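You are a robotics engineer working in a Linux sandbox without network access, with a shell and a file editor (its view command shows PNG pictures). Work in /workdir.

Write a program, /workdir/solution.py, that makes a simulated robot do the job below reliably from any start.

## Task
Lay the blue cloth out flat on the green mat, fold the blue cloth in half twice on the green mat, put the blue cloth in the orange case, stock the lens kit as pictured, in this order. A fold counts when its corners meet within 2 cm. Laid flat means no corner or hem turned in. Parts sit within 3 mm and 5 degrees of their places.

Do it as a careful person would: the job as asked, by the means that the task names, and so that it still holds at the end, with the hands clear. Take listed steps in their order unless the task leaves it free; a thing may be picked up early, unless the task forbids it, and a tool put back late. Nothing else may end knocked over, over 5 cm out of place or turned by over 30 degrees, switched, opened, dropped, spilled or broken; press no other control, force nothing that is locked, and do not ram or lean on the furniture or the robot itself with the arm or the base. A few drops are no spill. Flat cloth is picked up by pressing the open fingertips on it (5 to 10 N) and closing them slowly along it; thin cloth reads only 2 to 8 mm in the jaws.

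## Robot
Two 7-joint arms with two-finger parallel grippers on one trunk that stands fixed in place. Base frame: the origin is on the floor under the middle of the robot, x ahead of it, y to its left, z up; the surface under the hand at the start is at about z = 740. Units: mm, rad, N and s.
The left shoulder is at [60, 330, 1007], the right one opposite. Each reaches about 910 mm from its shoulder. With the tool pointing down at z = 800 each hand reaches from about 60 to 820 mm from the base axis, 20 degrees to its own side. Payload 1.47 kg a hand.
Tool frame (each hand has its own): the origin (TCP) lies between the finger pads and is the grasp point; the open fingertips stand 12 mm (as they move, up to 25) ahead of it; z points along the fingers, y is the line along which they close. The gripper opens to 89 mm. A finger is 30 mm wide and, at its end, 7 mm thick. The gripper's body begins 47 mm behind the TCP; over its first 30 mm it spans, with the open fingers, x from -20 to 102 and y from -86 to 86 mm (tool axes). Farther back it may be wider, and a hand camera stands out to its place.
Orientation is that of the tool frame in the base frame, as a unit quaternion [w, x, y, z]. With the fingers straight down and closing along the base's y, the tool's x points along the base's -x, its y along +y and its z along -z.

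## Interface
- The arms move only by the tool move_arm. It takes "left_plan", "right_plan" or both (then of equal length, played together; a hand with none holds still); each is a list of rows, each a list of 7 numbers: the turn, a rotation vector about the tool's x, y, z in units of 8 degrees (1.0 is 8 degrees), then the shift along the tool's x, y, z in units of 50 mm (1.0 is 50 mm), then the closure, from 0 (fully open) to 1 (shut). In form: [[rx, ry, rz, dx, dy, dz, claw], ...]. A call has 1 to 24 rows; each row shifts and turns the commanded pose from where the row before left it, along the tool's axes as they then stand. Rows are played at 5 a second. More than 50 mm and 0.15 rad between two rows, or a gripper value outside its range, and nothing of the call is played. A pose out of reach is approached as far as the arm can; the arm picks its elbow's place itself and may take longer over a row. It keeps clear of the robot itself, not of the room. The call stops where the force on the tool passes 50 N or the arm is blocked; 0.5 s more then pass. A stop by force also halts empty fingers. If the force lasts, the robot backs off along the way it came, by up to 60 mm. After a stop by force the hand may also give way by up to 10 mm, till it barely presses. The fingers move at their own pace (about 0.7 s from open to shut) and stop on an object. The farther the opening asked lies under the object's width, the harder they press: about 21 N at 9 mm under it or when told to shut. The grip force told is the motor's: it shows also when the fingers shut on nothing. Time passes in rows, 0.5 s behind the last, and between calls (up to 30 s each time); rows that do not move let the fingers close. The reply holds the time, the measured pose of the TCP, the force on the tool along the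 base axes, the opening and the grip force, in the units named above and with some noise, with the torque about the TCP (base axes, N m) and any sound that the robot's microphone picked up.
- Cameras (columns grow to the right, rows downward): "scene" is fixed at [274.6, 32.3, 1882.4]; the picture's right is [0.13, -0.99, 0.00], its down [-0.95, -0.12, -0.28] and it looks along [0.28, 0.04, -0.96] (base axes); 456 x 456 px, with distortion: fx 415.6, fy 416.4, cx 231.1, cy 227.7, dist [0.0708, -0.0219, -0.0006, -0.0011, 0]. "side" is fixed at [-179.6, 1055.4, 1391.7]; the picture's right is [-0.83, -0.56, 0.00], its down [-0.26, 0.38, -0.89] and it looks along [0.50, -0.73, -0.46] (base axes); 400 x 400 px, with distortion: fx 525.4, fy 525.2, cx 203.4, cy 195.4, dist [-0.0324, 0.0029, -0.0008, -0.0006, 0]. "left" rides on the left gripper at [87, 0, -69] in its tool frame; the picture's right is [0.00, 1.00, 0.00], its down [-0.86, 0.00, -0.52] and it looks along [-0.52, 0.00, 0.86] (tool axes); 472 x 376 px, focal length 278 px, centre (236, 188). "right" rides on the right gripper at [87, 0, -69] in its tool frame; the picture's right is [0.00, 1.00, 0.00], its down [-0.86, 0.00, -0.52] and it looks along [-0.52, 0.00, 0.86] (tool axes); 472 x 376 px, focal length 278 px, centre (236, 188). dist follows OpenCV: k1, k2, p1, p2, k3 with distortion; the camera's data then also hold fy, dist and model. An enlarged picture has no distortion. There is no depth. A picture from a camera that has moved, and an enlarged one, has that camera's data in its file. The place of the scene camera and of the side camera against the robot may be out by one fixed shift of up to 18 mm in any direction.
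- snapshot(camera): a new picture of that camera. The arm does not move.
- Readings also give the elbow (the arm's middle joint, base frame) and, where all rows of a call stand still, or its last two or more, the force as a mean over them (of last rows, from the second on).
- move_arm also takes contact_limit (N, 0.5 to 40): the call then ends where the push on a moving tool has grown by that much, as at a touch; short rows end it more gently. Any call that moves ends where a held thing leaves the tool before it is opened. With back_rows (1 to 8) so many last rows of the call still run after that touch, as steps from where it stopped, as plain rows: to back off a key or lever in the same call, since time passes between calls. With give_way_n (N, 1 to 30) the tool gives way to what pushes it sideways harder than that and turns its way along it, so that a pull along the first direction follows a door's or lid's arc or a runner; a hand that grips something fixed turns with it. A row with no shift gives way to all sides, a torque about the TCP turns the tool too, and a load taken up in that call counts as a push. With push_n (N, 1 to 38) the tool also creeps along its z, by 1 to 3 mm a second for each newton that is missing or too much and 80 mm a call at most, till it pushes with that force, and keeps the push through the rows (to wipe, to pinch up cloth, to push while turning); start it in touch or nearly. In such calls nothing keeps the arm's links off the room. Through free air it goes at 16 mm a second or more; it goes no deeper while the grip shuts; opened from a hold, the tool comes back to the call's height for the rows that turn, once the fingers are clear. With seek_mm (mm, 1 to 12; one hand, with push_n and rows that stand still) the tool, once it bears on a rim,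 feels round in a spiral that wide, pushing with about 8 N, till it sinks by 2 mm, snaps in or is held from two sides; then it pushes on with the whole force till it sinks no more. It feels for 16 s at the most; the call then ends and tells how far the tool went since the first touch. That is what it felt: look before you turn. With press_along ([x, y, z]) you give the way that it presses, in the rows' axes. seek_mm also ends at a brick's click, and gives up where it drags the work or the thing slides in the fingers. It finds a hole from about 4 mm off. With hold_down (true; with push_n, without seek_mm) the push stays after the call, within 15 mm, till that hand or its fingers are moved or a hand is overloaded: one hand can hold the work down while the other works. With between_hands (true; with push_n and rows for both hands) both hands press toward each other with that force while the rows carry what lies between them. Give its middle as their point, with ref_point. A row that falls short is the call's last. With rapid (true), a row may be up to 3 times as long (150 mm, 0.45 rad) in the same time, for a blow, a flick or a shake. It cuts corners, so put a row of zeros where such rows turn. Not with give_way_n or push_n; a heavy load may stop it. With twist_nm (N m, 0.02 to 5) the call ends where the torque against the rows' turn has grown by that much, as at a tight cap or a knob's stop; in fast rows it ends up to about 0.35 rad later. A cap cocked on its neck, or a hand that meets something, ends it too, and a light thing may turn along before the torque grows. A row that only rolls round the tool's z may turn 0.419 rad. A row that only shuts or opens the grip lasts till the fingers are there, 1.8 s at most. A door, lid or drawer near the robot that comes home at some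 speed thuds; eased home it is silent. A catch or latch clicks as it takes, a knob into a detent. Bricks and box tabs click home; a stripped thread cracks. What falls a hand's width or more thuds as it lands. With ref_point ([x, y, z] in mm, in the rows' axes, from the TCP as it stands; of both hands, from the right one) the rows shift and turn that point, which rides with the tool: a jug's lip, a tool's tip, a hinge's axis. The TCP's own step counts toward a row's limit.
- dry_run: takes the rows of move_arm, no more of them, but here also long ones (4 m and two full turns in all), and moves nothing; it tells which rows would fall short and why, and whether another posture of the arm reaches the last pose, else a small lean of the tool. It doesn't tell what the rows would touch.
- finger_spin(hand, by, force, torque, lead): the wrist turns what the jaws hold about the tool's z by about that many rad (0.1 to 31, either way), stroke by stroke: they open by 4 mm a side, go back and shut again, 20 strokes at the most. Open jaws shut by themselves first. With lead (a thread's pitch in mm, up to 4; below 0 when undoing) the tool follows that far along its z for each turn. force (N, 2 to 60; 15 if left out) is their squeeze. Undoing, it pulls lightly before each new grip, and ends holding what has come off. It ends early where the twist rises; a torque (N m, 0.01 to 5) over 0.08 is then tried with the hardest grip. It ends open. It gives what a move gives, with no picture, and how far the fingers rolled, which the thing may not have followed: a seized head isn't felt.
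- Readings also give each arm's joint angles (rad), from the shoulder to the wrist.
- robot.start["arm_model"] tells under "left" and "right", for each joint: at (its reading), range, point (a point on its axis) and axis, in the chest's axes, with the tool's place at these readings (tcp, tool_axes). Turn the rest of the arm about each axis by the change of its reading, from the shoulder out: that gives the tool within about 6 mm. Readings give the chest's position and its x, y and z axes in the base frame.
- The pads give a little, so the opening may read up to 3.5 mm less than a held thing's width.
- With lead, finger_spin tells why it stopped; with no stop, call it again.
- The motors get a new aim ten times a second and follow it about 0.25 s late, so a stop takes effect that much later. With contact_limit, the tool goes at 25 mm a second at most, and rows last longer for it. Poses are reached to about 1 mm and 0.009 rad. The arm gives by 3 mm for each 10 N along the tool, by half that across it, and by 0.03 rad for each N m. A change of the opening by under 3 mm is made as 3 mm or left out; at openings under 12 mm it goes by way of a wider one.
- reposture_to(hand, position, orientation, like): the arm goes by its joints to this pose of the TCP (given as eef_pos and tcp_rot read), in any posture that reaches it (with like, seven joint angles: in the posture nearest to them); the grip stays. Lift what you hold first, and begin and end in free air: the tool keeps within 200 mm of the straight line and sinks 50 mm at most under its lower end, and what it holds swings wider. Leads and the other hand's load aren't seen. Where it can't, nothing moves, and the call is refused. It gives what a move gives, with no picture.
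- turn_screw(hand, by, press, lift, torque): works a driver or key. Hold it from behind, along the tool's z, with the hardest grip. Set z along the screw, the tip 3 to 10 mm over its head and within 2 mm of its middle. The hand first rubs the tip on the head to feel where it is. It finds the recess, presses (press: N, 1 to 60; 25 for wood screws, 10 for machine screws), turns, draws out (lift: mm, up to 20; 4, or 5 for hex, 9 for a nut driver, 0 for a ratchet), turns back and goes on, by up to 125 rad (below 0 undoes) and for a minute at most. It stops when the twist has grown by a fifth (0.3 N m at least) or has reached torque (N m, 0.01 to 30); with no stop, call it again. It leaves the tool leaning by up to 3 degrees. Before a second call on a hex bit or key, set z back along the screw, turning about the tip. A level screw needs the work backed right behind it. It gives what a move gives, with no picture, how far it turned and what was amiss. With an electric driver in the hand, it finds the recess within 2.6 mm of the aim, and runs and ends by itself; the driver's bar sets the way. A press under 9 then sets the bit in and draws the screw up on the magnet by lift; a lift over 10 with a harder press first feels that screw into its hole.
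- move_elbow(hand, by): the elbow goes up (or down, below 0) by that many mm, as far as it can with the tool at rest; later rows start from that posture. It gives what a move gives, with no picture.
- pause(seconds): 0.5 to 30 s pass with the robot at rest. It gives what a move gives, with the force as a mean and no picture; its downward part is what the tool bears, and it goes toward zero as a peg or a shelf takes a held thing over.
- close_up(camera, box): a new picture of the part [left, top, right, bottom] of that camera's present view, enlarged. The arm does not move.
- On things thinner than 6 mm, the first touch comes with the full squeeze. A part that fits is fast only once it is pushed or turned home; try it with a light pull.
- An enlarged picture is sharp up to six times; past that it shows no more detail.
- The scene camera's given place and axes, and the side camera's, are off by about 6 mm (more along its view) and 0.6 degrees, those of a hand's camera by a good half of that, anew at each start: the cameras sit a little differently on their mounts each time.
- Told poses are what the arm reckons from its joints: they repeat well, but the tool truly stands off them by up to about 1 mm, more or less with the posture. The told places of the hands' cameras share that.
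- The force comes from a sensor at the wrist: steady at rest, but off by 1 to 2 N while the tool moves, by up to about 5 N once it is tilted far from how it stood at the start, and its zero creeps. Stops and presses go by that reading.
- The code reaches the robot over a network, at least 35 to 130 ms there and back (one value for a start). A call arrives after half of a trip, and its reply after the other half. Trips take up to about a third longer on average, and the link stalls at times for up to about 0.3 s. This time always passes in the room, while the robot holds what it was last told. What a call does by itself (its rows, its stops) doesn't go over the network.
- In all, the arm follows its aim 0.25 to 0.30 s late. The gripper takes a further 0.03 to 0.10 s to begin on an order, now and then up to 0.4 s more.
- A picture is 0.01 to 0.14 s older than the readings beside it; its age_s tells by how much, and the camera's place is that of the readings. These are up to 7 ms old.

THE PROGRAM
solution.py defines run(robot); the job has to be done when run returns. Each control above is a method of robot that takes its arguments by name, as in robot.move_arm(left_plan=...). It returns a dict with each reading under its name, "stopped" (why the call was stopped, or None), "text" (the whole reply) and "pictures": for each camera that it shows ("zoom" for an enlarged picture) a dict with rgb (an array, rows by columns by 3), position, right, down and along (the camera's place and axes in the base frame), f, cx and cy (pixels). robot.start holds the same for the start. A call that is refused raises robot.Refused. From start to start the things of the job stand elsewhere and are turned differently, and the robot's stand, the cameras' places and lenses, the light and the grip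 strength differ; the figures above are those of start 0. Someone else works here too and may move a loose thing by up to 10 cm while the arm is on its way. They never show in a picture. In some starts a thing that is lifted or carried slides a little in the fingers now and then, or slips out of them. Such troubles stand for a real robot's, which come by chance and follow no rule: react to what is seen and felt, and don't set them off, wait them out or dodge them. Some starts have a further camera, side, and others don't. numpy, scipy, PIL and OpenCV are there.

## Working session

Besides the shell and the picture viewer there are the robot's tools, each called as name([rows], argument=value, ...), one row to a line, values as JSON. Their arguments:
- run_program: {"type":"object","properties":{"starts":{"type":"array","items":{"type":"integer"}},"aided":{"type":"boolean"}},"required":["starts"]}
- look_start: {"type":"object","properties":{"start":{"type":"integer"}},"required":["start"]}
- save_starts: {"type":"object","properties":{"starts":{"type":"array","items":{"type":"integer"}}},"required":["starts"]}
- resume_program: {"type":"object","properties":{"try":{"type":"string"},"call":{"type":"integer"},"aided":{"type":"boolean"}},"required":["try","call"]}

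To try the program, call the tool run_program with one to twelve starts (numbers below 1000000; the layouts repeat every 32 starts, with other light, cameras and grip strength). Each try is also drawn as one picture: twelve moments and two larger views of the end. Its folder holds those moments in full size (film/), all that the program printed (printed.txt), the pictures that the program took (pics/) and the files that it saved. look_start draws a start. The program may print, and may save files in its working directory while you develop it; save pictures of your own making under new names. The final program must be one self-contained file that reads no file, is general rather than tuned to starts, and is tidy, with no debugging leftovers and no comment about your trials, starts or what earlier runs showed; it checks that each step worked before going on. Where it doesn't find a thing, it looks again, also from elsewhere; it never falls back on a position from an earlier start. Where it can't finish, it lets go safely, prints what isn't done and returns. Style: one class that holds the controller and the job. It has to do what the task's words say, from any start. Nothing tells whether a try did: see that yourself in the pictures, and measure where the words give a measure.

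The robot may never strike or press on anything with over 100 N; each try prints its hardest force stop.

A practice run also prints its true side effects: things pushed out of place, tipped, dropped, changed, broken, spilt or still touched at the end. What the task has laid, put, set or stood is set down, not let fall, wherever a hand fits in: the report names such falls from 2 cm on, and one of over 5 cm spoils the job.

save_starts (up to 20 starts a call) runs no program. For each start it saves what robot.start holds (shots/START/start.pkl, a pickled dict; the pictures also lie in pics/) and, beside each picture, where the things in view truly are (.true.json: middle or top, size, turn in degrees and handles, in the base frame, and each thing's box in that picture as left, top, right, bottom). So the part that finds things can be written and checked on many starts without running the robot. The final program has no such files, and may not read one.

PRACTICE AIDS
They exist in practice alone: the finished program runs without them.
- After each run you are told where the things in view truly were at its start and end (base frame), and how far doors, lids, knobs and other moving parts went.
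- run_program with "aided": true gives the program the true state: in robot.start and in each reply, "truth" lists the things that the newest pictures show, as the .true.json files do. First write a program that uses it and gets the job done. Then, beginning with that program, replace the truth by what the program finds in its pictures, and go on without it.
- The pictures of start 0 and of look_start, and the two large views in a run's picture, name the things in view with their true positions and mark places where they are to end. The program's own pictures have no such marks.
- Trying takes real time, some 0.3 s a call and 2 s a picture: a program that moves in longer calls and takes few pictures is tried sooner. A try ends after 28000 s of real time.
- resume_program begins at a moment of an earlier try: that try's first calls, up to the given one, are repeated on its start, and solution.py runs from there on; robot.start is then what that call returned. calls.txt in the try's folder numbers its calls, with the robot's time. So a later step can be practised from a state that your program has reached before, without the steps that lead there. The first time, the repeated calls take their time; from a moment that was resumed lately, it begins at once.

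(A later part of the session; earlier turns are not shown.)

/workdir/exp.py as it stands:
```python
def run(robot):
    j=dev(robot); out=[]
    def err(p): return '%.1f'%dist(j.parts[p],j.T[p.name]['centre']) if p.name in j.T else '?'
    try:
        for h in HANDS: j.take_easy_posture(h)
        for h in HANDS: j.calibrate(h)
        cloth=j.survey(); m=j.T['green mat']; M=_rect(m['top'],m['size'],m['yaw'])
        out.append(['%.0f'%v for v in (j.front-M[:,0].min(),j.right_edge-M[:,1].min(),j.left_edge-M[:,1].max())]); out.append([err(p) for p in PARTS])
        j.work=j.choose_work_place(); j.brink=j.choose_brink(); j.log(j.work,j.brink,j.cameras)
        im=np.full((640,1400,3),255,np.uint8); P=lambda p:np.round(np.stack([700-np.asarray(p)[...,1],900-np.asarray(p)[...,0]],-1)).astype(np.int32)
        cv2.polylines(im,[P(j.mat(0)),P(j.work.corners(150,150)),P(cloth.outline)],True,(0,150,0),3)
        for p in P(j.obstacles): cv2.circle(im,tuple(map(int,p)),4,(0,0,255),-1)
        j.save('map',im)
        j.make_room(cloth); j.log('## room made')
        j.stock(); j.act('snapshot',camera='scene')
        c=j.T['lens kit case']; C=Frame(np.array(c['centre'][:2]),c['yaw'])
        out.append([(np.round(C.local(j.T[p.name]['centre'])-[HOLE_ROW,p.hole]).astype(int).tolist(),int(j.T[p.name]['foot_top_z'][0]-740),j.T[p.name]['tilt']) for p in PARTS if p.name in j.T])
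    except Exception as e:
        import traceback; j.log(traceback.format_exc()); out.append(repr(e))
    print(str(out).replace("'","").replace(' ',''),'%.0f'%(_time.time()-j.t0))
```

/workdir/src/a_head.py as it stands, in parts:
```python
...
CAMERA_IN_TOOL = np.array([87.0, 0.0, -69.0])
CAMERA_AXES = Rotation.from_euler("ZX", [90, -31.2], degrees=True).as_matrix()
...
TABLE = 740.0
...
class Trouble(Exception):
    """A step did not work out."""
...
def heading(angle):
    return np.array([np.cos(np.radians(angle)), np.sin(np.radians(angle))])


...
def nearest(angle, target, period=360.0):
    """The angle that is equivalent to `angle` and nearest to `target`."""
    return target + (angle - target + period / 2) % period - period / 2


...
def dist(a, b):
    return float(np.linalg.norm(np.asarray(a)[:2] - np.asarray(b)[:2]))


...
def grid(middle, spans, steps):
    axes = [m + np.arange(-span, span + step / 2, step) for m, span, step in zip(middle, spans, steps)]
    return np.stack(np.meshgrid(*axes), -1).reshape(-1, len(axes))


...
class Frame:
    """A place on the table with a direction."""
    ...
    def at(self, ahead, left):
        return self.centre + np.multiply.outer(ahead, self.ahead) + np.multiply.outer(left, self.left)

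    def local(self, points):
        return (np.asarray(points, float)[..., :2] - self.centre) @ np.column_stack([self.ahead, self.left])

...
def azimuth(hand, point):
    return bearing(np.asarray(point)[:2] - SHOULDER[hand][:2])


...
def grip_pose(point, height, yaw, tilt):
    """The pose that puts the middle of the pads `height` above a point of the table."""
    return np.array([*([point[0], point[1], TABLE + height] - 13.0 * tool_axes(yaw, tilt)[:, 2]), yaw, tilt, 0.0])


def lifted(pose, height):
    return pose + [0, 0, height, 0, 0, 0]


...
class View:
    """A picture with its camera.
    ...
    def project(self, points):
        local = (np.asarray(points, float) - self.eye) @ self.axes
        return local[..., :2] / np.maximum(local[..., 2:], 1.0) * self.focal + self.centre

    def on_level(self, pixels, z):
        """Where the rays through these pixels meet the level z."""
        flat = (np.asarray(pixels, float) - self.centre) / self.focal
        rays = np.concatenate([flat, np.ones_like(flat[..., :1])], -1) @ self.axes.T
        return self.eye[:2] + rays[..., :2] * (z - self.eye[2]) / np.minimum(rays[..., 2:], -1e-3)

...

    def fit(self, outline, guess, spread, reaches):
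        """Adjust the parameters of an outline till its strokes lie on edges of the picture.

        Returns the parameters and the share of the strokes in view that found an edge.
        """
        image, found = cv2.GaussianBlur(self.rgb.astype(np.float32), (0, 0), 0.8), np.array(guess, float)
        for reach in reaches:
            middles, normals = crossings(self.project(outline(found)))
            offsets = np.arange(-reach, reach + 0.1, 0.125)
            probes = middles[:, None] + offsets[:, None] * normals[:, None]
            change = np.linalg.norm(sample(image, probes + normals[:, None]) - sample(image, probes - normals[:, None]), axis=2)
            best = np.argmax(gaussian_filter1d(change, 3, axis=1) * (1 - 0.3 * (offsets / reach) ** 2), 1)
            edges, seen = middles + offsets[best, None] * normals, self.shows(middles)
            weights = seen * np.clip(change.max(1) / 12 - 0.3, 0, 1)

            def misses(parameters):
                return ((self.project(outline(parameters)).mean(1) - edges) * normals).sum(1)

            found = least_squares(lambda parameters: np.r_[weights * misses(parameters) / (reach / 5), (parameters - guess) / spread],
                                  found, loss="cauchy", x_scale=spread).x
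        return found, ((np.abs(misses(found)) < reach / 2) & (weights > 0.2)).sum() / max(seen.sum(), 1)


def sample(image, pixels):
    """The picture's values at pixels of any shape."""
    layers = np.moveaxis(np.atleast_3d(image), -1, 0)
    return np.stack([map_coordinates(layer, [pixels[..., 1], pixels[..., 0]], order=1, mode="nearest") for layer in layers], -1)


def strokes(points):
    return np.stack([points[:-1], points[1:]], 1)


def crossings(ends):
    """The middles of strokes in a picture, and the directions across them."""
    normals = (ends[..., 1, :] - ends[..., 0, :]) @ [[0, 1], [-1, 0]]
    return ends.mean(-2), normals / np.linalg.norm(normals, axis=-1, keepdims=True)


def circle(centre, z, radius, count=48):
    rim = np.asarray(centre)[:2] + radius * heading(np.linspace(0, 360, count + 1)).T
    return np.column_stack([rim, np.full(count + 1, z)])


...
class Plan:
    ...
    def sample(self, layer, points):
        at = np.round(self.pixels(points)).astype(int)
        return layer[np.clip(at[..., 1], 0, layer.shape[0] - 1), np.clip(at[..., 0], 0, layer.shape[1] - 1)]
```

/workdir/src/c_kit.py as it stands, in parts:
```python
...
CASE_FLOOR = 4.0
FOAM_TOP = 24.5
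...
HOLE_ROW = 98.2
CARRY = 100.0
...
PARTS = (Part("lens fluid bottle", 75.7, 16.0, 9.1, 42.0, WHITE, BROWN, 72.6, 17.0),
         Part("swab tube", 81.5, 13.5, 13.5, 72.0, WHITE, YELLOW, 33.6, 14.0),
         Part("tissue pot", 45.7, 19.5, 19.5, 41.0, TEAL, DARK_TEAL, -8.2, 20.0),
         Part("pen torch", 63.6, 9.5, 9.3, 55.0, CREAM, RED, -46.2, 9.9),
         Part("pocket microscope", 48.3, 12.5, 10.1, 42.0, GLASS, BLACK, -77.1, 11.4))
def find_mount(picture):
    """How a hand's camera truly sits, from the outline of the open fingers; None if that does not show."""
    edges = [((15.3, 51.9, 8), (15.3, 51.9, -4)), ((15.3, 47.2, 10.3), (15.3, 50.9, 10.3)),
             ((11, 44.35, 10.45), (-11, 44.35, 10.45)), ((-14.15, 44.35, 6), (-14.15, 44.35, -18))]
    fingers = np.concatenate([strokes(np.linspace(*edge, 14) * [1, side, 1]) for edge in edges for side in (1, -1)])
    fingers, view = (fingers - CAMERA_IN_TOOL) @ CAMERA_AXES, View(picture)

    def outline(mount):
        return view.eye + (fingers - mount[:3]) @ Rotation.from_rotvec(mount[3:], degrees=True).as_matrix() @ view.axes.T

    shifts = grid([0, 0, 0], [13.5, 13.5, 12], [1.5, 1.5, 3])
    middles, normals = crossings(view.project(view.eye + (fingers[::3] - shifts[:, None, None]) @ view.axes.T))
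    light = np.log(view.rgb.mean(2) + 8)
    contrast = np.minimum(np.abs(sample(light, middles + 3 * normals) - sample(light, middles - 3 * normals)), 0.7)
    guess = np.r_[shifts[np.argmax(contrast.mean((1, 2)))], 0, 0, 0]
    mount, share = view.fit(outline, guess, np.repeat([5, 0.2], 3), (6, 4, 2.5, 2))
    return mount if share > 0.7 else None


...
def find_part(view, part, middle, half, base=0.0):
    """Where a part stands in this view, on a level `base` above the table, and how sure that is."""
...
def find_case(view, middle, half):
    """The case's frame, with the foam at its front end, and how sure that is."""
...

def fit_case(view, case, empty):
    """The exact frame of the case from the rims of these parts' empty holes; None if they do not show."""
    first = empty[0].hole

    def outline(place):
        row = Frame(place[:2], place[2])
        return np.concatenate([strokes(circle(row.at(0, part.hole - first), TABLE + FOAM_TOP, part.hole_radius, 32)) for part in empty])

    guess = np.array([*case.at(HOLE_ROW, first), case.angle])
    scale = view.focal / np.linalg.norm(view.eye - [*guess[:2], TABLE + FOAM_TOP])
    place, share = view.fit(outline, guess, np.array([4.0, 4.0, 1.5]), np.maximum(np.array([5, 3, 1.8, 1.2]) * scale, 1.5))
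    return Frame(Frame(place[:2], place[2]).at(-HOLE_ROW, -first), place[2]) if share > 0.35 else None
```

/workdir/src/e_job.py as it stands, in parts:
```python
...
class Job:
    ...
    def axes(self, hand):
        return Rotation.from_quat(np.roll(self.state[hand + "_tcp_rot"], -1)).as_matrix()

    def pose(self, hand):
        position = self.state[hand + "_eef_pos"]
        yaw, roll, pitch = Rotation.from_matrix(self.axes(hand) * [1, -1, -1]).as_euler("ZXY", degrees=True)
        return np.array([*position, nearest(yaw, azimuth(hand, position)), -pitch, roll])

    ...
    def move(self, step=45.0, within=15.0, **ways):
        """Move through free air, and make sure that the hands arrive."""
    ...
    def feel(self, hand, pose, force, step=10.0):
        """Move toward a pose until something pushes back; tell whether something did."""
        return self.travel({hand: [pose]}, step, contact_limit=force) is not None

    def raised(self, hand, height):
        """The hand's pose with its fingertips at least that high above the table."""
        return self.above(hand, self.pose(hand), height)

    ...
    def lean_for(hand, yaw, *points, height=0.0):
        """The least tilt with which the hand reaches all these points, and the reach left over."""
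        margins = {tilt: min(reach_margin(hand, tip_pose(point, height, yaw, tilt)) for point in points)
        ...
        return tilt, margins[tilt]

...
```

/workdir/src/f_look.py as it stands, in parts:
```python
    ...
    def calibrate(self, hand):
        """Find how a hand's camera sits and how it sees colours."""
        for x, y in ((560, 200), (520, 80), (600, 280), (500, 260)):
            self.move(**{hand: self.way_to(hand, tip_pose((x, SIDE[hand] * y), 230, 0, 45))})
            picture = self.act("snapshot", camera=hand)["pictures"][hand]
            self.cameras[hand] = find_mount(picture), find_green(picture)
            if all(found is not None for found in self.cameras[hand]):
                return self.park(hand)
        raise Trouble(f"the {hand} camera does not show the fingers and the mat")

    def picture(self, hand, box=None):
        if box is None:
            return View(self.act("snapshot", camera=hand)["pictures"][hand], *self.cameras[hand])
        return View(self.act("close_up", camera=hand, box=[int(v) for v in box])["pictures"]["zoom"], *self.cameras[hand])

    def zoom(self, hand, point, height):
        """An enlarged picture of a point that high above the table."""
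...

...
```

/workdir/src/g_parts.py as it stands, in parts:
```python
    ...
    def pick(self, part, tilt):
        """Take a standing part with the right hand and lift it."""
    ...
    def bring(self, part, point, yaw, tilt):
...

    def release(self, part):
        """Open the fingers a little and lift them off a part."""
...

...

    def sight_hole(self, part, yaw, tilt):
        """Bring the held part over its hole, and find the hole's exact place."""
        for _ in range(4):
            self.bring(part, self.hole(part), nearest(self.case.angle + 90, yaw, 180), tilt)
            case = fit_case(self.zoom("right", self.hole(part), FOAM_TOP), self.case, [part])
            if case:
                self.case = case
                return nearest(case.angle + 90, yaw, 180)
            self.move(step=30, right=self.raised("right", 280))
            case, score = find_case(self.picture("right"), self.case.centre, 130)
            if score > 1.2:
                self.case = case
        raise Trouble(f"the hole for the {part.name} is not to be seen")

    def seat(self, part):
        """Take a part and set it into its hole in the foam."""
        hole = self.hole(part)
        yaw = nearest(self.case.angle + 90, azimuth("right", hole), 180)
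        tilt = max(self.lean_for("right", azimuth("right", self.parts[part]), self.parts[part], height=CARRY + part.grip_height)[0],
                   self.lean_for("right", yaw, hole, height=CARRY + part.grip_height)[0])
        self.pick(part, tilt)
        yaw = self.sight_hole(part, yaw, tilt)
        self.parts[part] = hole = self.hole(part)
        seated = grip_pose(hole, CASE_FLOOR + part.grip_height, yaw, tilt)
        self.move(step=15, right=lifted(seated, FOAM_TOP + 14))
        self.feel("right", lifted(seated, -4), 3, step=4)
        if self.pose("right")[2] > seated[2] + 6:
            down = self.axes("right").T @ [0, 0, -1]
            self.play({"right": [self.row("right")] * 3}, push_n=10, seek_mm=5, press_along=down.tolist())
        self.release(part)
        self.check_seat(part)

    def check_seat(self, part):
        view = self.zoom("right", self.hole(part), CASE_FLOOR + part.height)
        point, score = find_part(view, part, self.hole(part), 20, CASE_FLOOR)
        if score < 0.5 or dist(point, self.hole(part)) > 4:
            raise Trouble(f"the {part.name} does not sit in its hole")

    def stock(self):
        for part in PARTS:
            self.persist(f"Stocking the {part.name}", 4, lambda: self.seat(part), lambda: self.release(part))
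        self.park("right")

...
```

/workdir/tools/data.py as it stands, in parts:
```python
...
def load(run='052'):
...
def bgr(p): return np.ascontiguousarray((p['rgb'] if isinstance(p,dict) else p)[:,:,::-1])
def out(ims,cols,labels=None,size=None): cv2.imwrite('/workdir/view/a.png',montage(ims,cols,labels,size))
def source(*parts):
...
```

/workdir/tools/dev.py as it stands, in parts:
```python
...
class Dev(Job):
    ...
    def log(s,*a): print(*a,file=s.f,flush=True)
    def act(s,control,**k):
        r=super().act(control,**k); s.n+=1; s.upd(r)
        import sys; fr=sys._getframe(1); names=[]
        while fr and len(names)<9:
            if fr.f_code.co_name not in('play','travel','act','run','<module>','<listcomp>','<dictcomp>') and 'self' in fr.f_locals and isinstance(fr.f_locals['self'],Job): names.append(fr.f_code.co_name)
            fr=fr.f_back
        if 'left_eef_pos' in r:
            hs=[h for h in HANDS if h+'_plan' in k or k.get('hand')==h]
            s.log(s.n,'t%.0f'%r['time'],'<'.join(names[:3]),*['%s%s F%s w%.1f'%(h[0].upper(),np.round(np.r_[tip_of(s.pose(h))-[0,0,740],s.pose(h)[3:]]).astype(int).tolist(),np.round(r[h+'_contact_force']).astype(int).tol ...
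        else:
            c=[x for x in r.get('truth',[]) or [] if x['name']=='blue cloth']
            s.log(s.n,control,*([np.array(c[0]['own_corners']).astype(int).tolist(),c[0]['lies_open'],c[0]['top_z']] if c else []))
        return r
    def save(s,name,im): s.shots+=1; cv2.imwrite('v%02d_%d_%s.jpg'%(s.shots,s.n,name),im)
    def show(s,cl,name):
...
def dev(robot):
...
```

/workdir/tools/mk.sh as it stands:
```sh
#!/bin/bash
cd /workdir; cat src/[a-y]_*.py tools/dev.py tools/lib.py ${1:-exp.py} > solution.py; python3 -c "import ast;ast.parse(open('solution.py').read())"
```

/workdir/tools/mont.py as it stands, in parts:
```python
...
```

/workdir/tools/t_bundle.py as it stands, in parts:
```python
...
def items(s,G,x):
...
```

```bash
cd /workdir && python3 - <<'P'
a=open('src/a_head.py').read()
a=a.replace('''    def fit(self, outline, guess, spread, reaches):''','''    def likeliest(self, outlines):
        """The index of the outline whose strokes have most contrast across them."""
        middles, normals = crossings(self.project(outlines))
        light = np.log(cv2.GaussianBlur(self.rgb.astype(np.float32), (0, 0), 0.8) + 8)
        contrast = np.abs(sample(light, middles + 3 * normals) - sample(light, middles - 3 * normals)).mean(-1)
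        return np.argmax(np.minimum(contrast, 0.7).mean(1))

    def fit(self, outline, guess, spread, reaches):''')
open('src/a_head.py','w').write(a)
c=open('src/c_kit.py').read()
c=c.replace('''    middles, normals = crossings(view.project(view.eye + (fingers[::3] - shifts[:, None, None]) @ view.axes.T))
    light = np.log(view.rgb.mean(2) + 8)
    contrast = np.minimum(np.abs(sample(light, middles + 3 * normals) - sample(light, middles - 3 * normals)), 0.7)
    guess = np.r_[shifts[np.argmax(contrast.mean((1, 2)))], 0, 0, 0]
    mount, share = view.fit(outline, guess, np.repeat([5, 0.2], 3), (6, 4, 2.5, 2))''','''    shift = shifts[view.likeliest(view.eye + (fingers[::3] - shifts[:, None, None]) @ view.axes.T)]
    mount, share = view.fit(outline, np.r_[shift, 0, 0, 0], np.repeat([5, 0.2], 3), (6, 4, 2.5, 2))''')
c=c[:c.index('def fit_case')]+'''def fit_hole(view, part, point):
    """The exact place of a part's empty hole, from its rim and the edge of its floor; None if it does not show."""
    rim, floor = (strokes(circle((0, 0), TABLE + level, part.hole_radius)) for level in (FOAM_TOP, CASE_FLOOR))
    through = view.on_level(view.project(floor.mean(1) + [*point, 0]), TABLE + FOAM_TOP)
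    edges = np.concatenate([rim, floor[np.linalg.norm(through - point, axis=1) < part.hole_radius - 2]])
    places = grid([*point, 0], [10, 10, 0], [0.8, 0.8, 1])
    guess = places[view.likeliest(edges + places[:, None, None]), :2]
    point, share = view.fit(lambda centre: edges + [*centre, 0], guess, np.full(2, 2.0), (5, 4))
    return point if share > 0.6 else None
'''
open('src/c_kit.py','w').write(c)
P
cat > tools/t_hole.py <<'E'
import sys,time,json; sys.path.insert(0,'/workdir/tools')
from data import *
S=source(); globals().update(S); ims=[]; L=[]
def pic(d,n):
    p={k:np.array(v) for k,v in json.load(open(f'{d}/pics/{n}_zoom.json')).items()}; p['rgb']=cv2.imread(f'{d}/pics/{n}_zoom.png')[:,:,::-1].copy(); return p
for d,m,C,ns in (('runs/053_start7',[.8,.7,-1.1,.5,0,.1],[Frame(np.array([738.,-301]),86)]*2+[Frame(np.array([737.,-305]),87)]*4,[('077',0),('093',1),('113',1),('130',2),('146',3),('161',4)]),
   ('runs/053_start10',[1.3,-.6,1.8,.1,.1,0],[Frame(np.array([619.,-192]),70)]*5,[('091',0),('107',1),('123',2),('139',3),('154',4)])):
    for c,(n,k) in zip(C,ns):
        v=View(pic(d,n),np.array(m)); part=PARTS[k]; t=c.at(HOLE_ROW,part.hole)
        shares=[]; old=v.fit
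        def fit(*a):
            r=old(*a); shares.append(round(r[1],2)); return r
        v.fit=fit
        R=[fit_hole(v,part,t+o) for o in ([0,0],[5,-4],[-6,5],[25,0],[0,30])]
        print(n,part.name,t,[None if r is None else (r-t).round(1).tolist() for r in R],shares)
        im=bgr(v.rgb).copy(); im=np.clip(im*1.6,0,255).astype(np.uint8)
        if R[0] is not None:
            for q in v.project(circle(R[0],TABLE+FOAM_TOP,part.hole_radius,24)): cv2.circle(im,tuple(int(round(x)) for x in q),1,(0,255,0),-1)
        tcp=v.eye-v.axes@CAMERA_AXES.T@CAMERA_IN_TOOL; g=tcp+v.axes@CAMERA_AXES.T@[0,0,13]
        for q in v.project(circle(g,g[2]-part.grip_height,part.hole_radius-1,24)): cv2.circle(im,tuple(int(round(x)) for x in q),1,(255,255,0),-1)
        ims.append(im); L.append(n)
out(ims,4,L)
E
python3 tools/t_hole.py
```

```text
077 lens fluid bottle [ 672.4 -198. ] [[0.4, -1.1], [0.4, -1.1], [0.4, -1.1], None, None] [np.float64(1.0), np.float64(1.0), np.float64(1.0), np.float64(0.25), np.float64(0.36)]
093 swab tube [ 711.3 -200.7] [[1.4, -1.0], [1.4, -1.0], [1.4, -1.0], None, None] [np.float64(1.0), np.float64(1.0), np.float64(1.0), np.float64(0.24), np.float64(0.2)]
113 swab tube [ 708.6 -205.2] [[2.6, -0.8], [2.6, -0.8], [2.6, -0.8], None, None] [np.float64(1.0), np.float64(1.0), np.float64(1.0), np.float64(0.19), np.float64(0.12)]
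130 tissue pot [ 750.3 -207.4] [[2.1, -0.9], [2.1, -0.9], [2.1, -0.9], None, None] [np.float64(0.76), np.float64(0.78), np.float64(0.77), np.float64(0.19), np.float64(0.28)]
146 pen torch [ 788.3 -209.4] [[2.4, -1.6], [2.4, -1.6], [2.4, -1.6], [34.9, -3.8], None] [np.float64(0.89), np.float64(0.89), np.float64(0.89), np.float64(0.62), np.float64(0.2)]
161 pocket microscope [ 819.1 -211. ] [[1.7, -1.5], [1.7, -1.5], [1.7, -1.5], None, None] [np.float64(0.77), np.float64(0.77), np.float64(0.77), np.float64(0.34), np.float64(0.33)]
091 lens fluid bottle [584.4 -74.9] [[-0.8, 1.1], [-0.8, 1.1], [-0.8, 1.1], None, None] [np.float64(1.0), np.float64(1.0), np.float64(1.0), np.float64(0.31), np.float64(0.3)]
107 swab tube [621.  -88.2] [[-0.8, 1.2], [-0.8, 1.2], [-0.8, 1.2], None, None] [np.float64(1.0), np.float64(1.0), np.float64(1.0), np.float64(0.36), np.float64(0.21)]
123 tissue pot [ 660.3 -102.5] [[-0.9, 1.1], [-0.9, 1.1], [-0.9, 1.1], None, None] [np.float64(1.0), np.float64(1.0), np.float64(1.0), np.float64(0.21), np.float64(0.22)]
139 pen torch [ 696.  -115.5] [[-0.6, 1.3], [-0.6, 1.3], [-0.6, 1.3], None, None] [np.float64(1.0), np.float64(1.0), np.float64(1.0), np.float64(0.5), np.float64(0.16)]
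154 pocket microscope [ 725.  -126.1] [[-0.6, 1.1], [-0.7, 1.1], [-0.7, 1.2], None, None] [np.float64(1.0), np.float64(1.0), np.float64(1.0), np.float64(0.26), np.float64(0.22)]
```

View /workdir/view/a.png

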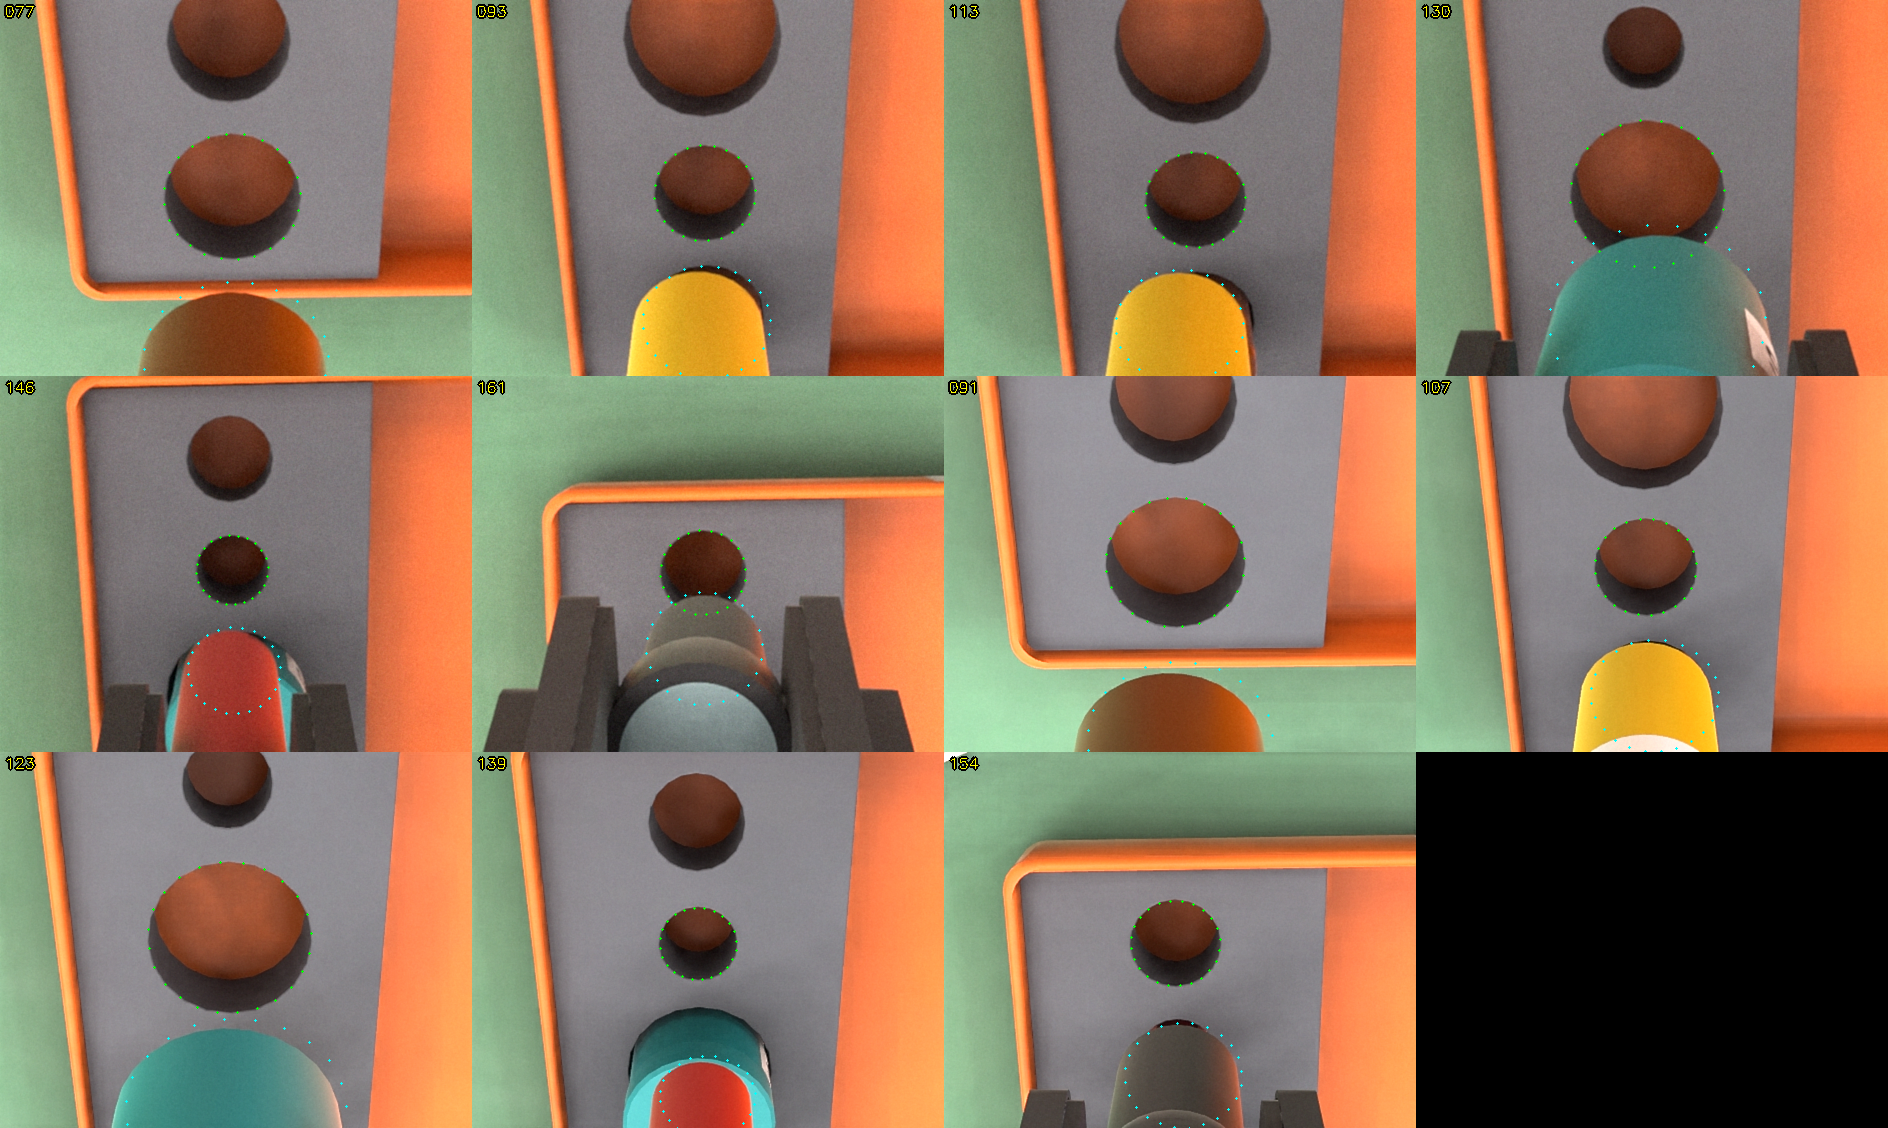

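```bash
cd /workdir && python3 - <<'P'
s=open('src/g_parts.py').read()
i=s.index('    def sight_hole'); k=s.index('    def stock(self)')
s=s[:i]+'''    def sight_hole(self, part, yaw, tilt):
        """Bring the held part over its hole and find the hole's exact place; tell the yaw to set it in with."""
        for _ in range(4):
            yaw, hole = nearest(self.case.angle + 90, yaw, 180), self.hole(part)
            self.bring(part, hole, yaw, tilt)
            exact = fit_hole(self.zoom("right", hole, FOAM_TOP), part, hole)
            if exact is not None:
                self.case = Frame(self.case.centre + exact - hole, self.case.angle)
                return yaw
            self.move(step=30, right=self.raised("right", 280))
            case, score = find_case(self.picture("right"), self.case.centre, 130)
            if score > 1.2:
                self.case = case
        raise Trouble(f"the hole for the {part.name} is not to be seen")

    def sink(self, part, yaw, tilt):
        """Lower the held part into its hole, tapping round that place where it meets the foam."""
        rings = [radius * heading(angle) for radius, step in ((0, 360), (1.3, 60), (2.5, 30)) for angle in range(0, 360, step)]
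        clear = FOAM_TOP + 18
        for offset in rings:
            floor = grip_pose(self.hole(part) + offset, CASE_FLOOR + part.grip_height, yaw, tilt)
            self.move(step=15, right=lifted(floor, clear))
            self.feel("right", lifted(floor, -4), 2.5, step=4)
            left = self.pose("right")[2] - floor[2]
            if left < 5 or (offset.any() and left < clear - 18):
                return
            clear = left + 5
        raise Trouble(f"the {part.name} does not go into its hole")

    def seat(self, part):
        """Take a part and set it into its hole in the foam."""
        hole, height = self.hole(part), CARRY + part.grip_height
        yaw = nearest(self.case.angle + 90, azimuth("right", hole), 180)
        tilt = max(self.lean_for("right", azimuth("right", self.parts[part]), self.parts[part], height=height)[0],
                   self.lean_for("right", yaw, hole, height=height)[0])
        self.pick(part, tilt)
        self.sink(part, self.sight_hole(part, yaw, tilt), tilt)
        self.parts[part] = self.hole(part)
        self.release(part)
        self.check_seat(part)

    def check_seat(self, part):
        view = self.zoom("right", self.hole(part), CASE_FLOOR + part.height)
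        point, score = find_part(view, part, self.hole(part), 20, CASE_FLOOR)
        if score < 0.5 or dist(point, self.hole(part)) > 4.5:
            raise Trouble(f"the {part.name} does not sit in its hole")

'''+s[k:]
open('src/g_parts.py','w').write(s)
s=open('src/f_look.py').read()
s=s.replace('''            picture = self.act("snapshot", camera=hand)["pictures"][hand]
''','''            picture = self.shoot(hand)
''')
s=s.replace('''    def picture(self, hand, box=None):
        if box is None:
            return View(self.act("snapshot", camera=hand)["pictures"][hand], *self.cameras[hand])
        return View(self.act("close_up", camera=hand, box=[int(v) for v in box])["pictures"]["zoom"], *self.cameras[hand])
''','''    def shoot(self, hand, box=None):
        """A picture from a hand's camera, or a part of it enlarged, once the arm has come to rest."""
        self.act("pause", seconds=0.5)
        if box is None:
            return self.act("snapshot", camera=hand)["pictures"][hand]
        return self.act("close_up", camera=hand, box=[int(v) for v in box])["pictures"]["zoom"]

    def picture(self, hand, box=None):
        return View(self.shoot(hand, box), *self.cameras[hand])
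''')
open('src/f_look.py','w').write(s)
d=open('tools/dev.py').read()
d=d.replace('''        if 'left_eef_pos' in r:
''','''        if control=='pause': pass
        elif 'left_eef_pos' in r:
''')
d=d.replace('''    def save(s,''','''    def sink(s,part,yaw,tilt):
        t=s.T[part.name]; g=s.pose('right')[:3]+13*s.axes('right')[:,2]; c=s.T['lens kit case']; F=Frame(g[:2],yaw)
        s.log('## inhand',part.name,F.local(t['centre']),'z %.1f'%(t['foot_top_z'][0]+part.grip_height-g[2]),'tilt',t['tilt'],'hole err',F.local(s.hole(part))-F.local(Frame(np.array(c['centre'][:2]),c['yaw']).at(HOLE_ROW,part.hole)))
        n=s.n
        try: super().sink(part,yaw,tilt)
        finally: s.taps.append((s.n-n)//2); s.log('## taps',(s.n-n)//2)
    taps=[]
    def save(s,''')
open('tools/dev.py','w').write(d)
e=open('exp.py').read()
e=e.replace("out.append([(np.round","out.append(j.taps); j.log([(np.round")
open('exp.py','w').write(e)
P
cp exp.py tools/exp_kit.py; tools/mk.sh
```

```text
(no output)
```

run_program(starts=[1,2,3,4,5,6,8,9,11,12], aided=true)

```text
start 1: the program did not end by itself; ended at 33 s after 20 calls; force stops 0; side effects: none; picture: runs/054_start1/film.png
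truly, at the start (base frame, mm): blue cloth middle [667.0, 159.0, 758.0], its own corners [[616.0, 245.0, 743.0], [616.0, 148.0, 741.0], [625.0, 71.0, 741.0], [737.0, 159.0, 741.0]], 23% lying open; green mat top [725.0, 55.0, 740.0], turned 90.0 degrees; orange case top [689.0, -176.0, 744.0], turned 11.0 degrees; lens kit case middle [652.0, -183.0, 754.0], turned -169.0 degrees; lens fluid bottle middle [456.0, -77.0, 778.0], turned 133.0 degrees; swab tube middle [435.0, -222.0, 781.0], turned -139.0 degrees; tissue pot middle [466.0, -377.0, 763.0], turned -12.0 degrees; pen torch middle [570.0, -372.0, 772.0], turned -39.0 degrees; pocket microscope middle [450.0, -284.0, 764.0], turned 52.0 degrees
truly, at the end (base frame, mm): blue cloth middle [667.0, 159.0, 758.0], its own corners [[616.0, 245.0, 743.0], [616.0, 148.0, 741.0], [625.0, 71.0, 741.0], [737.0, 159.0, 741.0]], 23% lying open; green mat top [725.0, 55.0, 740.0], turned 90.0 degrees; orange case top [689.0, -176.0, 744.0], turned 11.0 degrees; lens kit case middle [652.0, -183.0, 754.0], turned -169.0 degrees; lens fluid bottle middle [456.0, -77.0, 778.0], turned 133.0 degrees; swab tube middle [435.0, -222.0, 781.0], turned -139.0 degrees; tissue pot middle [466.0, -377.0, 763.0], turned -12.0 degrees; pen torch middle [570.0, -372.0, 772.0], turned -39.0 degrees; pocket microscope middle [450.0, -284.0, 764.0], turned 52.0 degrees

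start 2: the program did not end by itself; ended at 33 s after 20 calls; force stops 0; side effects: none; picture: runs/054_start2/film.png
truly, at the start (base frame, mm): blue cloth middle [650.0, 222.0, 756.0], its own corners [[658.0, 323.0, 746.0], [609.0, 248.0, 745.0], [552.0, 143.0, 741.0], [714.0, 196.0, 741.0]], 26% lying open; green mat top [725.0, 55.0, 740.0], turned 90.0 degrees; orange case top [708.0, -130.0, 744.0], turned 85.0 degrees; lens kit case middle [705.0, -169.0, 754.0], turned -95.0 degrees; lens fluid bottle middle [546.0, -146.0, 778.0], turned -130.0 degrees; swab tube middle [529.0, -282.0, 781.0], turned -174.0 degrees; tissue pot middle [451.0, -170.0, 763.0], turned -98.0 degrees; pen torch middle [557.0, 79.0, 772.0], turned 45.0 degrees; pocket microscope middle [477.0, 42.0, 764.0], turned -80.0 degrees
truly, at the end (base frame, mm): blue cloth middle [650.0, 222.0, 756.0], its own corners [[658.0, 323.0, 746.0], [609.0, 248.0, 745.0], [552.0, 143.0, 741.0], [714.0, 196.0, 741.0]], 26% lying open; green mat top [725.0, 55.0, 740.0], turned 90.0 degrees; orange case top [708.0, -130.0, 744.0], turned 85.0 degrees; lens kit case middle [705.0, -169.0, 754.0], turned -95.0 degrees; lens fluid bottle middle [546.0, -146.0, 778.0], turned -130.0 degrees; swab tube middle [529.0, -282.0, 781.0], turned -174.0 degrees; tissue pot middle [451.0, -170.0, 763.0], turned -98.0 degrees; pen torch middle [557.0, 79.0, 772.0], turned 45.0 degrees; pocket microscope middle [477.0, 42.0, 764.0], turned -80.0 degrees

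start 3: the program ran to its end; ended at 216 s after 143 calls; force stops 0; side effects: none; picture: runs/054_start3/film.png
truly, at the start (base frame, mm): blue cloth middle [603.0, 183.0, 760.0], its own corners [[572.0, 281.0, 741.0], [543.0, 202.0, 748.0], [561.0, 60.0, 741.0], [706.0, 171.0, 741.0]], 28% lying open; green mat top [675.0, 5.0, 740.0], turned 90.0 degrees; orange case top [629.0, -233.0, 744.0], turned -76.0 degrees; lens kit case middle [620.0, -196.0, 754.0], turned 104.0 degrees; lens fluid bottle middle [422.0, -195.0, 778.0], turned -108.0 degrees; swab tube middle [456.0, -56.0, 781.0], turned 177.0 degrees; tissue pot middle [485.0, -434.0, 763.0], turned 15.0 degrees; pen torch middle [434.0, -254.0, 772.0], turned -166.0 degrees; pocket microscope middle [389.0, -382.0, 764.0], turned 64.0 degrees; leaflet middle [871.0, -247.0, 873.0], turned -88.0 degrees
truly, at the end (base frame, mm): blue cloth middle [603.0, 183.0, 760.0], its own corners [[572.0, 281.0, 741.0], [543.0, 202.0, 748.0], [561.0, 60.0, 741.0], [706.0, 171.0, 741.0]], 28% lying open; green mat top [675.0, 5.0, 740.0], turned 90.0 degrees; orange case top [629.0, -233.0, 744.0], turned -76.0 degrees; lens kit case middle [620.0, -196.0, 754.0], turned 104.0 degrees; lens fluid bottle middle [525.0, -118.0, 782.0], turned -157.0 degrees; swab tube middle [563.0, -108.0, 785.0], turned -159.0 degrees; tissue pot middle [605.0, -99.0, 767.0], turned 43.0 degrees; pen torch middle [641.0, -91.0, 776.0], turned -164.0 degrees; pocket microscope middle [672.0, -82.0, 768.0], turned 86.0 degrees
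Stocking the tissue pot: the fingers missed the tissue pot.
[[-5,-3,5],[1.6,1.0,3.5,1.1,1.1],[1,1,1,1,1]] 290

start 4: the program did not end by itself; ended at 33 s after 20 calls; force stops 0; side effects: none; picture: runs/054_start4/film.png
truly, at the start (base frame, mm): blue cloth middle [691.0, 106.0, 760.0], its own corners [[667.0, 211.0, 745.0], [649.0, 127.0, 741.0], [657.0, 1.0, 741.0], [754.0, 132.0, 741.0]], 22% lying open; green mat top [725.0, 5.0, 740.0], turned 90.0 degrees; orange case top [677.0, -203.0, 744.0], turned 83.0 degrees; lens kit case middle [673.0, -241.0, 754.0], turned -97.0 degrees; lens fluid bottle middle [636.0, -12.0, 778.0], turned -131.0 degrees; swab tube middle [482.0, -136.0, 781.0], turned 146.0 degrees; tissue pot middle [485.0, -227.0, 763.0], turned -95.0 degrees; pen torch middle [436.0, -50.0, 772.0], turned -126.0 degrees; pocket microscope middle [591.0, -435.0, 764.0], turned -172.0 degrees
truly, at the end (base frame, mm): blue cloth middle [691.0, 106.0, 760.0], its own corners [[667.0, 211.0, 745.0], [649.0, 127.0, 741.0], [657.0, 1.0, 741.0], [754.0, 132.0, 741.0]], 22% lying open; green mat top [725.0, 5.0, 740.0], turned 90.0 degrees; orange case top [677.0, -203.0, 744.0], turned 83.0 degrees; lens kit case middle [673.0, -241.0, 754.0], turned -97.0 degrees; lens fluid bottle middle [636.0, -12.0, 778.0], turned -131.0 degrees; swab tube middle [482.0, -136.0, 781.0], turned 146.0 degrees; tissue pot middle [485.0, -227.0, 763.0], turned -95.0 degrees; pen torch middle [436.0, -50.0, 772.0], turned -126.0 degrees; pocket microscope middle [591.0, -435.0, 764.0], turned -172.0 degrees

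start 5: the program ran to its end; ended at 201 s after 130 calls; force stops 0; side effects: none; picture: runs/054_start5/film.png
truly, at the start (base frame, mm): blue cloth middle [560.0, 102.0, 763.0], its own corners [[509.0, 191.0, 744.0], [515.0, 95.0, 740.0], [576.0, -18.0, 741.0], [629.0, 146.0, 740.0]], 26% lying open; green mat top [625.0, 5.0, 740.0], turned 90.0 degrees; orange case top [594.0, -306.0, 744.0], turned 81.0 degrees; lens kit case middle [588.0, -344.0, 754.0], turned -99.0 degrees; lens fluid bottle middle [379.0, -378.0, 778.0], turned -163.0 degrees; swab tube middle [401.0, -202.0, 781.0], turned -69.0 degrees; tissue pot middle [550.0, -80.0, 763.0], turned 4.0 degrees; pen torch middle [362.0, -118.0, 772.0], turned -86.0 degrees; pocket microscope middle [414.0, -442.0, 764.0], turned 95.0 degrees
truly, at the end (base frame, mm): blue cloth middle [560.0, 102.0, 763.0], its own corners [[509.0, 191.0, 744.0], [515.0, 95.0, 740.0], [576.0, -18.0, 741.0], [629.0, 146.0, 740.0]], 26% lying open; green mat top [625.0, 5.0, 740.0], turned 90.0 degrees; orange case top [594.0, -306.0, 744.0], turned 81.0 degrees; lens kit case middle [588.0, -344.0, 754.0], turned -99.0 degrees; lens fluid bottle middle [644.0, -453.0, 782.0], turned -163.0 degrees; swab tube middle [604.0, -447.0, 785.0], turned -99.0 degrees; tissue pot middle [563.0, -439.0, 767.0], turned -33.0 degrees; pen torch middle [526.0, -435.0, 776.0], turned -131.0 degrees; pocket microscope middle [496.0, -429.0, 768.0], turned 103.0 degrees; burnt lens middle [685.0, 640.0, 755.0], turned 90.0 degrees
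[[-5,-3,3],[1.5,2.7,2.5,0.7,2.5],[1,1,1,1,1]] 255

start 6: the program ran to its end; ended at 258 s after 160 calls; force stops 0; side effects: none; picture: runs/054_start6/film.png
truly, at the start (base frame, mm): blue cloth middle [643.0, 160.0, 762.0], its own corners [[657.0, 243.0, 746.0], [606.0, 171.0, 741.0], [593.0, 72.0, 741.0], [700.0, 153.0, 743.0]], 21% lying open; green mat top [725.0, 5.0, 740.0], turned 90.0 degrees; orange case top [700.0, -164.0, 744.0], turned 95.0 degrees; lens kit case middle [703.0, -202.0, 754.0], turned -85.0 degrees; lens fluid bottle middle [510.0, -47.0, 778.0], turned 46.0 degrees; swab tube middle [488.0, -206.0, 781.0], turned -158.0 degrees; tissue pot middle [439.0, 11.0, 763.0], turned -132.0 degrees; pen torch middle [438.0, -407.0, 772.0], turned 84.0 degrees; pocket microscope middle [523.0, -356.0, 764.0], turned 171.0 degrees
truly, at the end (base frame, mm): blue cloth middle [643.0, 160.0, 762.0], its own corners [[657.0, 243.0, 746.0], [606.0, 171.0, 741.0], [593.0, 72.0, 741.0], [700.0, 153.0, 743.0]], 21% lying open; green mat top [725.0, 5.0, 740.0], turned 90.0 degrees; orange case top [700.0, -164.0, 744.0], turned 95.0 degrees; lens kit case middle [703.0, -202.0, 754.0], turned -85.0 degrees; lens fluid bottle middle [785.0, -293.0, 782.0], turned 17.0 degrees; swab tube middle [745.0, -297.0, 785.0], turned -164.0 degrees; tissue pot middle [705.0, -301.0, 767.0], turned -167.0 degrees; pen torch middle [665.0, -304.0, 776.0], turned 102.0 degrees; pocket microscope middle [636.0, -307.0, 768.0], turned 177.0 degrees
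Moving the lens fluid bottle aside: stopped in row 4 (right hand): the held thing left the tool; the commanded pose is now the measured one.
[[-5,-3,5],[2.5,1.8,2.1,1.1,0.7],[1,1,1,1,1]] 352

start 8: the program ran to its end; ended at 278 s after 166 calls; force stops 0; side effects: none; picture: runs/054_start8/film.png
truly, at the start (base frame, mm): blue cloth middle [614.0, 302.0, 763.0], its own corners [[580.0, 386.0, 746.0], [586.0, 288.0, 741.0], [628.0, 192.0, 741.0], [672.0, 336.0, 742.0]], 20% lying open; green mat top [675.0, 105.0, 740.0], turned 90.0 degrees; orange case top [621.0, -122.0, 744.0], turned 14.0 degrees; lens kit case middle [584.0, -131.0, 754.0], turned -166.0 degrees; lens fluid bottle middle [507.0, 131.0, 778.0], turned 107.0 degrees; swab tube middle [502.0, -338.0, 781.0], turned 110.0 degrees; tissue pot middle [665.0, 73.0, 763.0], turned 145.0 degrees; pen torch middle [391.0, -272.0, 772.0], turned 51.0 degrees; pocket microscope middle [564.0, 107.0, 764.0], turned 151.0 degrees
truly, at the end (base frame, mm): blue cloth middle [614.0, 302.0, 763.0], its own corners [[580.0, 386.0, 746.0], [586.0, 288.0, 741.0], [628.0, 192.0, 741.0], [672.0, 336.0, 742.0]], 20% lying open; green mat top [675.0, 105.0, 740.0], turned 90.0 degrees; orange case top [621.0, -122.0, 744.0], turned 14.0 degrees; lens kit case middle [584.0, -131.0, 754.0], turned -166.0 degrees; lens fluid bottle middle [507.0, -227.0, 782.0], turned 6.0 degrees; swab tube middle [497.0, -188.0, 785.0], turned -144.0 degrees; tissue pot middle [487.0, -148.0, 767.0], turned -153.0 degrees; pen torch middle [477.0, -110.0, 776.0], turned 136.0 degrees; pocket microscope middle [470.0, -81.0, 768.0], turned -145.0 degrees
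Stocking the tissue pot: stopped in row 5 (right hand): the held thing left the tool; the commanded pose is now the measured one.
[[-5,-3,3],[3.6,5.1,3.6,3.2,3.9],[1,1,1,1,1]] 355

start 9: the program did not end by itself; ended at 32 s after 20 calls; force stops 0; side effects: none; picture: runs/054_start9/film.png
truly, at the start (base frame, mm): blue cloth middle [635.0, 169.0, 757.0], its own corners [[588.0, 265.0, 742.0], [580.0, 172.0, 741.0], [577.0, 62.0, 741.0], [697.0, 166.0, 740.0]], 24% lying open; green mat top [725.0, 5.0, 740.0], turned 90.0 degrees; orange case top [697.0, -146.0, 744.0], turned 96.0 degrees; lens kit case middle [701.0, -185.0, 754.0], turned -84.0 degrees; lens fluid bottle middle [544.0, -12.0, 778.0], turned 73.0 degrees; swab tube middle [525.0, -76.0, 781.0], turned 57.0 degrees; tissue pot middle [625.0, -418.0, 763.0], turned -173.0 degrees; pen torch middle [444.0, -449.0, 772.0], turned 167.0 degrees; pocket microscope middle [474.0, -143.0, 764.0], turned -146.0 degrees
truly, at the end (base frame, mm): blue cloth middle [635.0, 169.0, 757.0], its own corners [[588.0, 265.0, 742.0], [580.0, 172.0, 741.0], [577.0, 62.0, 741.0], [697.0, 166.0, 740.0]], 24% lying open; green mat top [725.0, 5.0, 740.0], turned 90.0 degrees; orange case top [697.0, -146.0, 744.0], turned 96.0 degrees; lens kit case middle [701.0, -185.0, 754.0], turned -84.0 degrees; lens fluid bottle middle [544.0, -12.0, 778.0], turned 73.0 degrees; swab tube middle [525.0, -76.0, 781.0], turned 57.0 degrees; tissue pot middle [625.0, -418.0, 763.0], turned -173.0 degrees; pen torch middle [444.0, -449.0, 772.0], turned 167.0 degrees; pocket microscope middle [474.0, -143.0, 764.0], turned -146.0 degrees

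start 11: the program ran to its end; ended at 253 s after 168 calls; force stops 0; side effects: none; picture: runs/054_start11/film.png
truly, at the start (base frame, mm): blue cloth middle [685.0, 277.0, 762.0], its own corners [[654.0, 384.0, 745.0], [633.0, 294.0, 740.0], [643.0, 172.0, 741.0], [775.0, 247.0, 741.0]], 23% lying open; green mat top [725.0, 105.0, 740.0], turned 90.0 degrees; orange case top [714.0, -154.0, 744.0], turned 83.0 degrees; lens kit case middle [710.0, -193.0, 754.0], turned -97.0 degrees; lens fluid bottle middle [534.0, -318.0, 778.0], turned 31.0 degrees; swab tube middle [557.0, -11.0, 781.0], turned 142.0 degrees; tissue pot middle [480.0, 35.0, 763.0], turned 155.0 degrees; pen torch middle [458.0, -221.0, 772.0], turned 36.0 degrees; pocket microscope middle [467.0, -59.0, 764.0], turned -133.0 degrees
truly, at the end (base frame, mm): blue cloth middle [685.0, 277.0, 762.0], its own corners [[654.0, 384.0, 745.0], [633.0, 294.0, 740.0], [643.0, 172.0, 741.0], [775.0, 247.0, 741.0]], 23% lying open; green mat top [725.0, 105.0, 740.0], turned 90.0 degrees; orange case top [714.0, -154.0, 744.0], turned 83.0 degrees; lens kit case middle [710.0, -193.0, 754.0], turned -97.0 degrees; lens fluid bottle middle [770.0, -299.0, 782.0], turned 23.0 degrees; swab tube middle [731.0, -293.0, 785.0], turned 102.0 degrees; tissue pot middle [689.0, -288.0, 767.0], turned 83.0 degrees; pen torch middle [652.0, -283.0, 776.0], turned 14.0 degrees; pocket microscope middle [620.0, -280.0, 768.0], turned -173.0 degrees
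Moving the tissue pot aside: the fingers missed the tissue pot.
[[-3,-5,3],[0.7,0.7,1.6,0.7,0.7],[1,1,1,1,1]] 299

start 12: the program ran to its end; ended at 301 s after 220 calls; force stops 0; side effects: none; picture: runs/054_start12/film.png
truly, at the start (base frame, mm): blue cloth middle [658.0, 107.0, 760.0], its own corners [[645.0, 207.0, 746.0], [617.0, 133.0, 741.0], [615.0, 0.0, 741.0], [745.0, 120.0, 740.0]], 24% lying open; green mat top [675.0, -45.0, 740.0], turned 90.0 degrees; orange case top [633.0, -300.0, 744.0], turned 94.0 degrees; lens kit case middle [636.0, -338.0, 754.0], turned -86.0 degrees; lens fluid bottle middle [482.0, -402.0, 778.0], turned 111.0 degrees; swab tube middle [460.0, -481.0, 781.0], turned 115.0 degrees; tissue pot middle [419.0, -396.0, 763.0], turned 99.0 degrees; pen torch middle [501.0, -93.0, 772.0], turned -63.0 degrees; pocket microscope middle [426.0, -164.0, 764.0], turned -112.0 degrees
truly, at the end (base frame, mm): blue cloth middle [658.0, 107.0, 760.0], its own corners [[645.0, 207.0, 746.0], [617.0, 133.0, 741.0], [615.0, 0.0, 741.0], [745.0, 120.0, 740.0]], 24% lying open; green mat top [675.0, -45.0, 740.0], turned 90.0 degrees; orange case top [634.0, -302.0, 744.0], turned 94.0 degrees; lens kit case middle [636.0, -340.0, 754.0], turned -86.0 degrees; lens fluid bottle middle [716.0, -432.0, 782.0], turned 146.0 degrees; swab tube middle [676.0, -436.0, 785.0], turned 154.0 degrees; tissue pot middle [635.0, -439.0, 767.0], turned 115.0 degrees; pen torch middle [597.0, -442.0, 776.0], turned -94.0 degrees; pocket microscope middle [565.0, -443.0, 768.0], turned -141.0 degrees
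Stocking the lens fluid bottle: the lens fluid bottle does not go into its hole.
Stocking the pocket microscope: stopped in row 5 (right hand): the held thing left the tool; the commanded pose is now the measured one.
[[-7,-5,1],[2.7,2.1,1.4,4.3,2.8],[19,13,1,1,1,1]] 379
```

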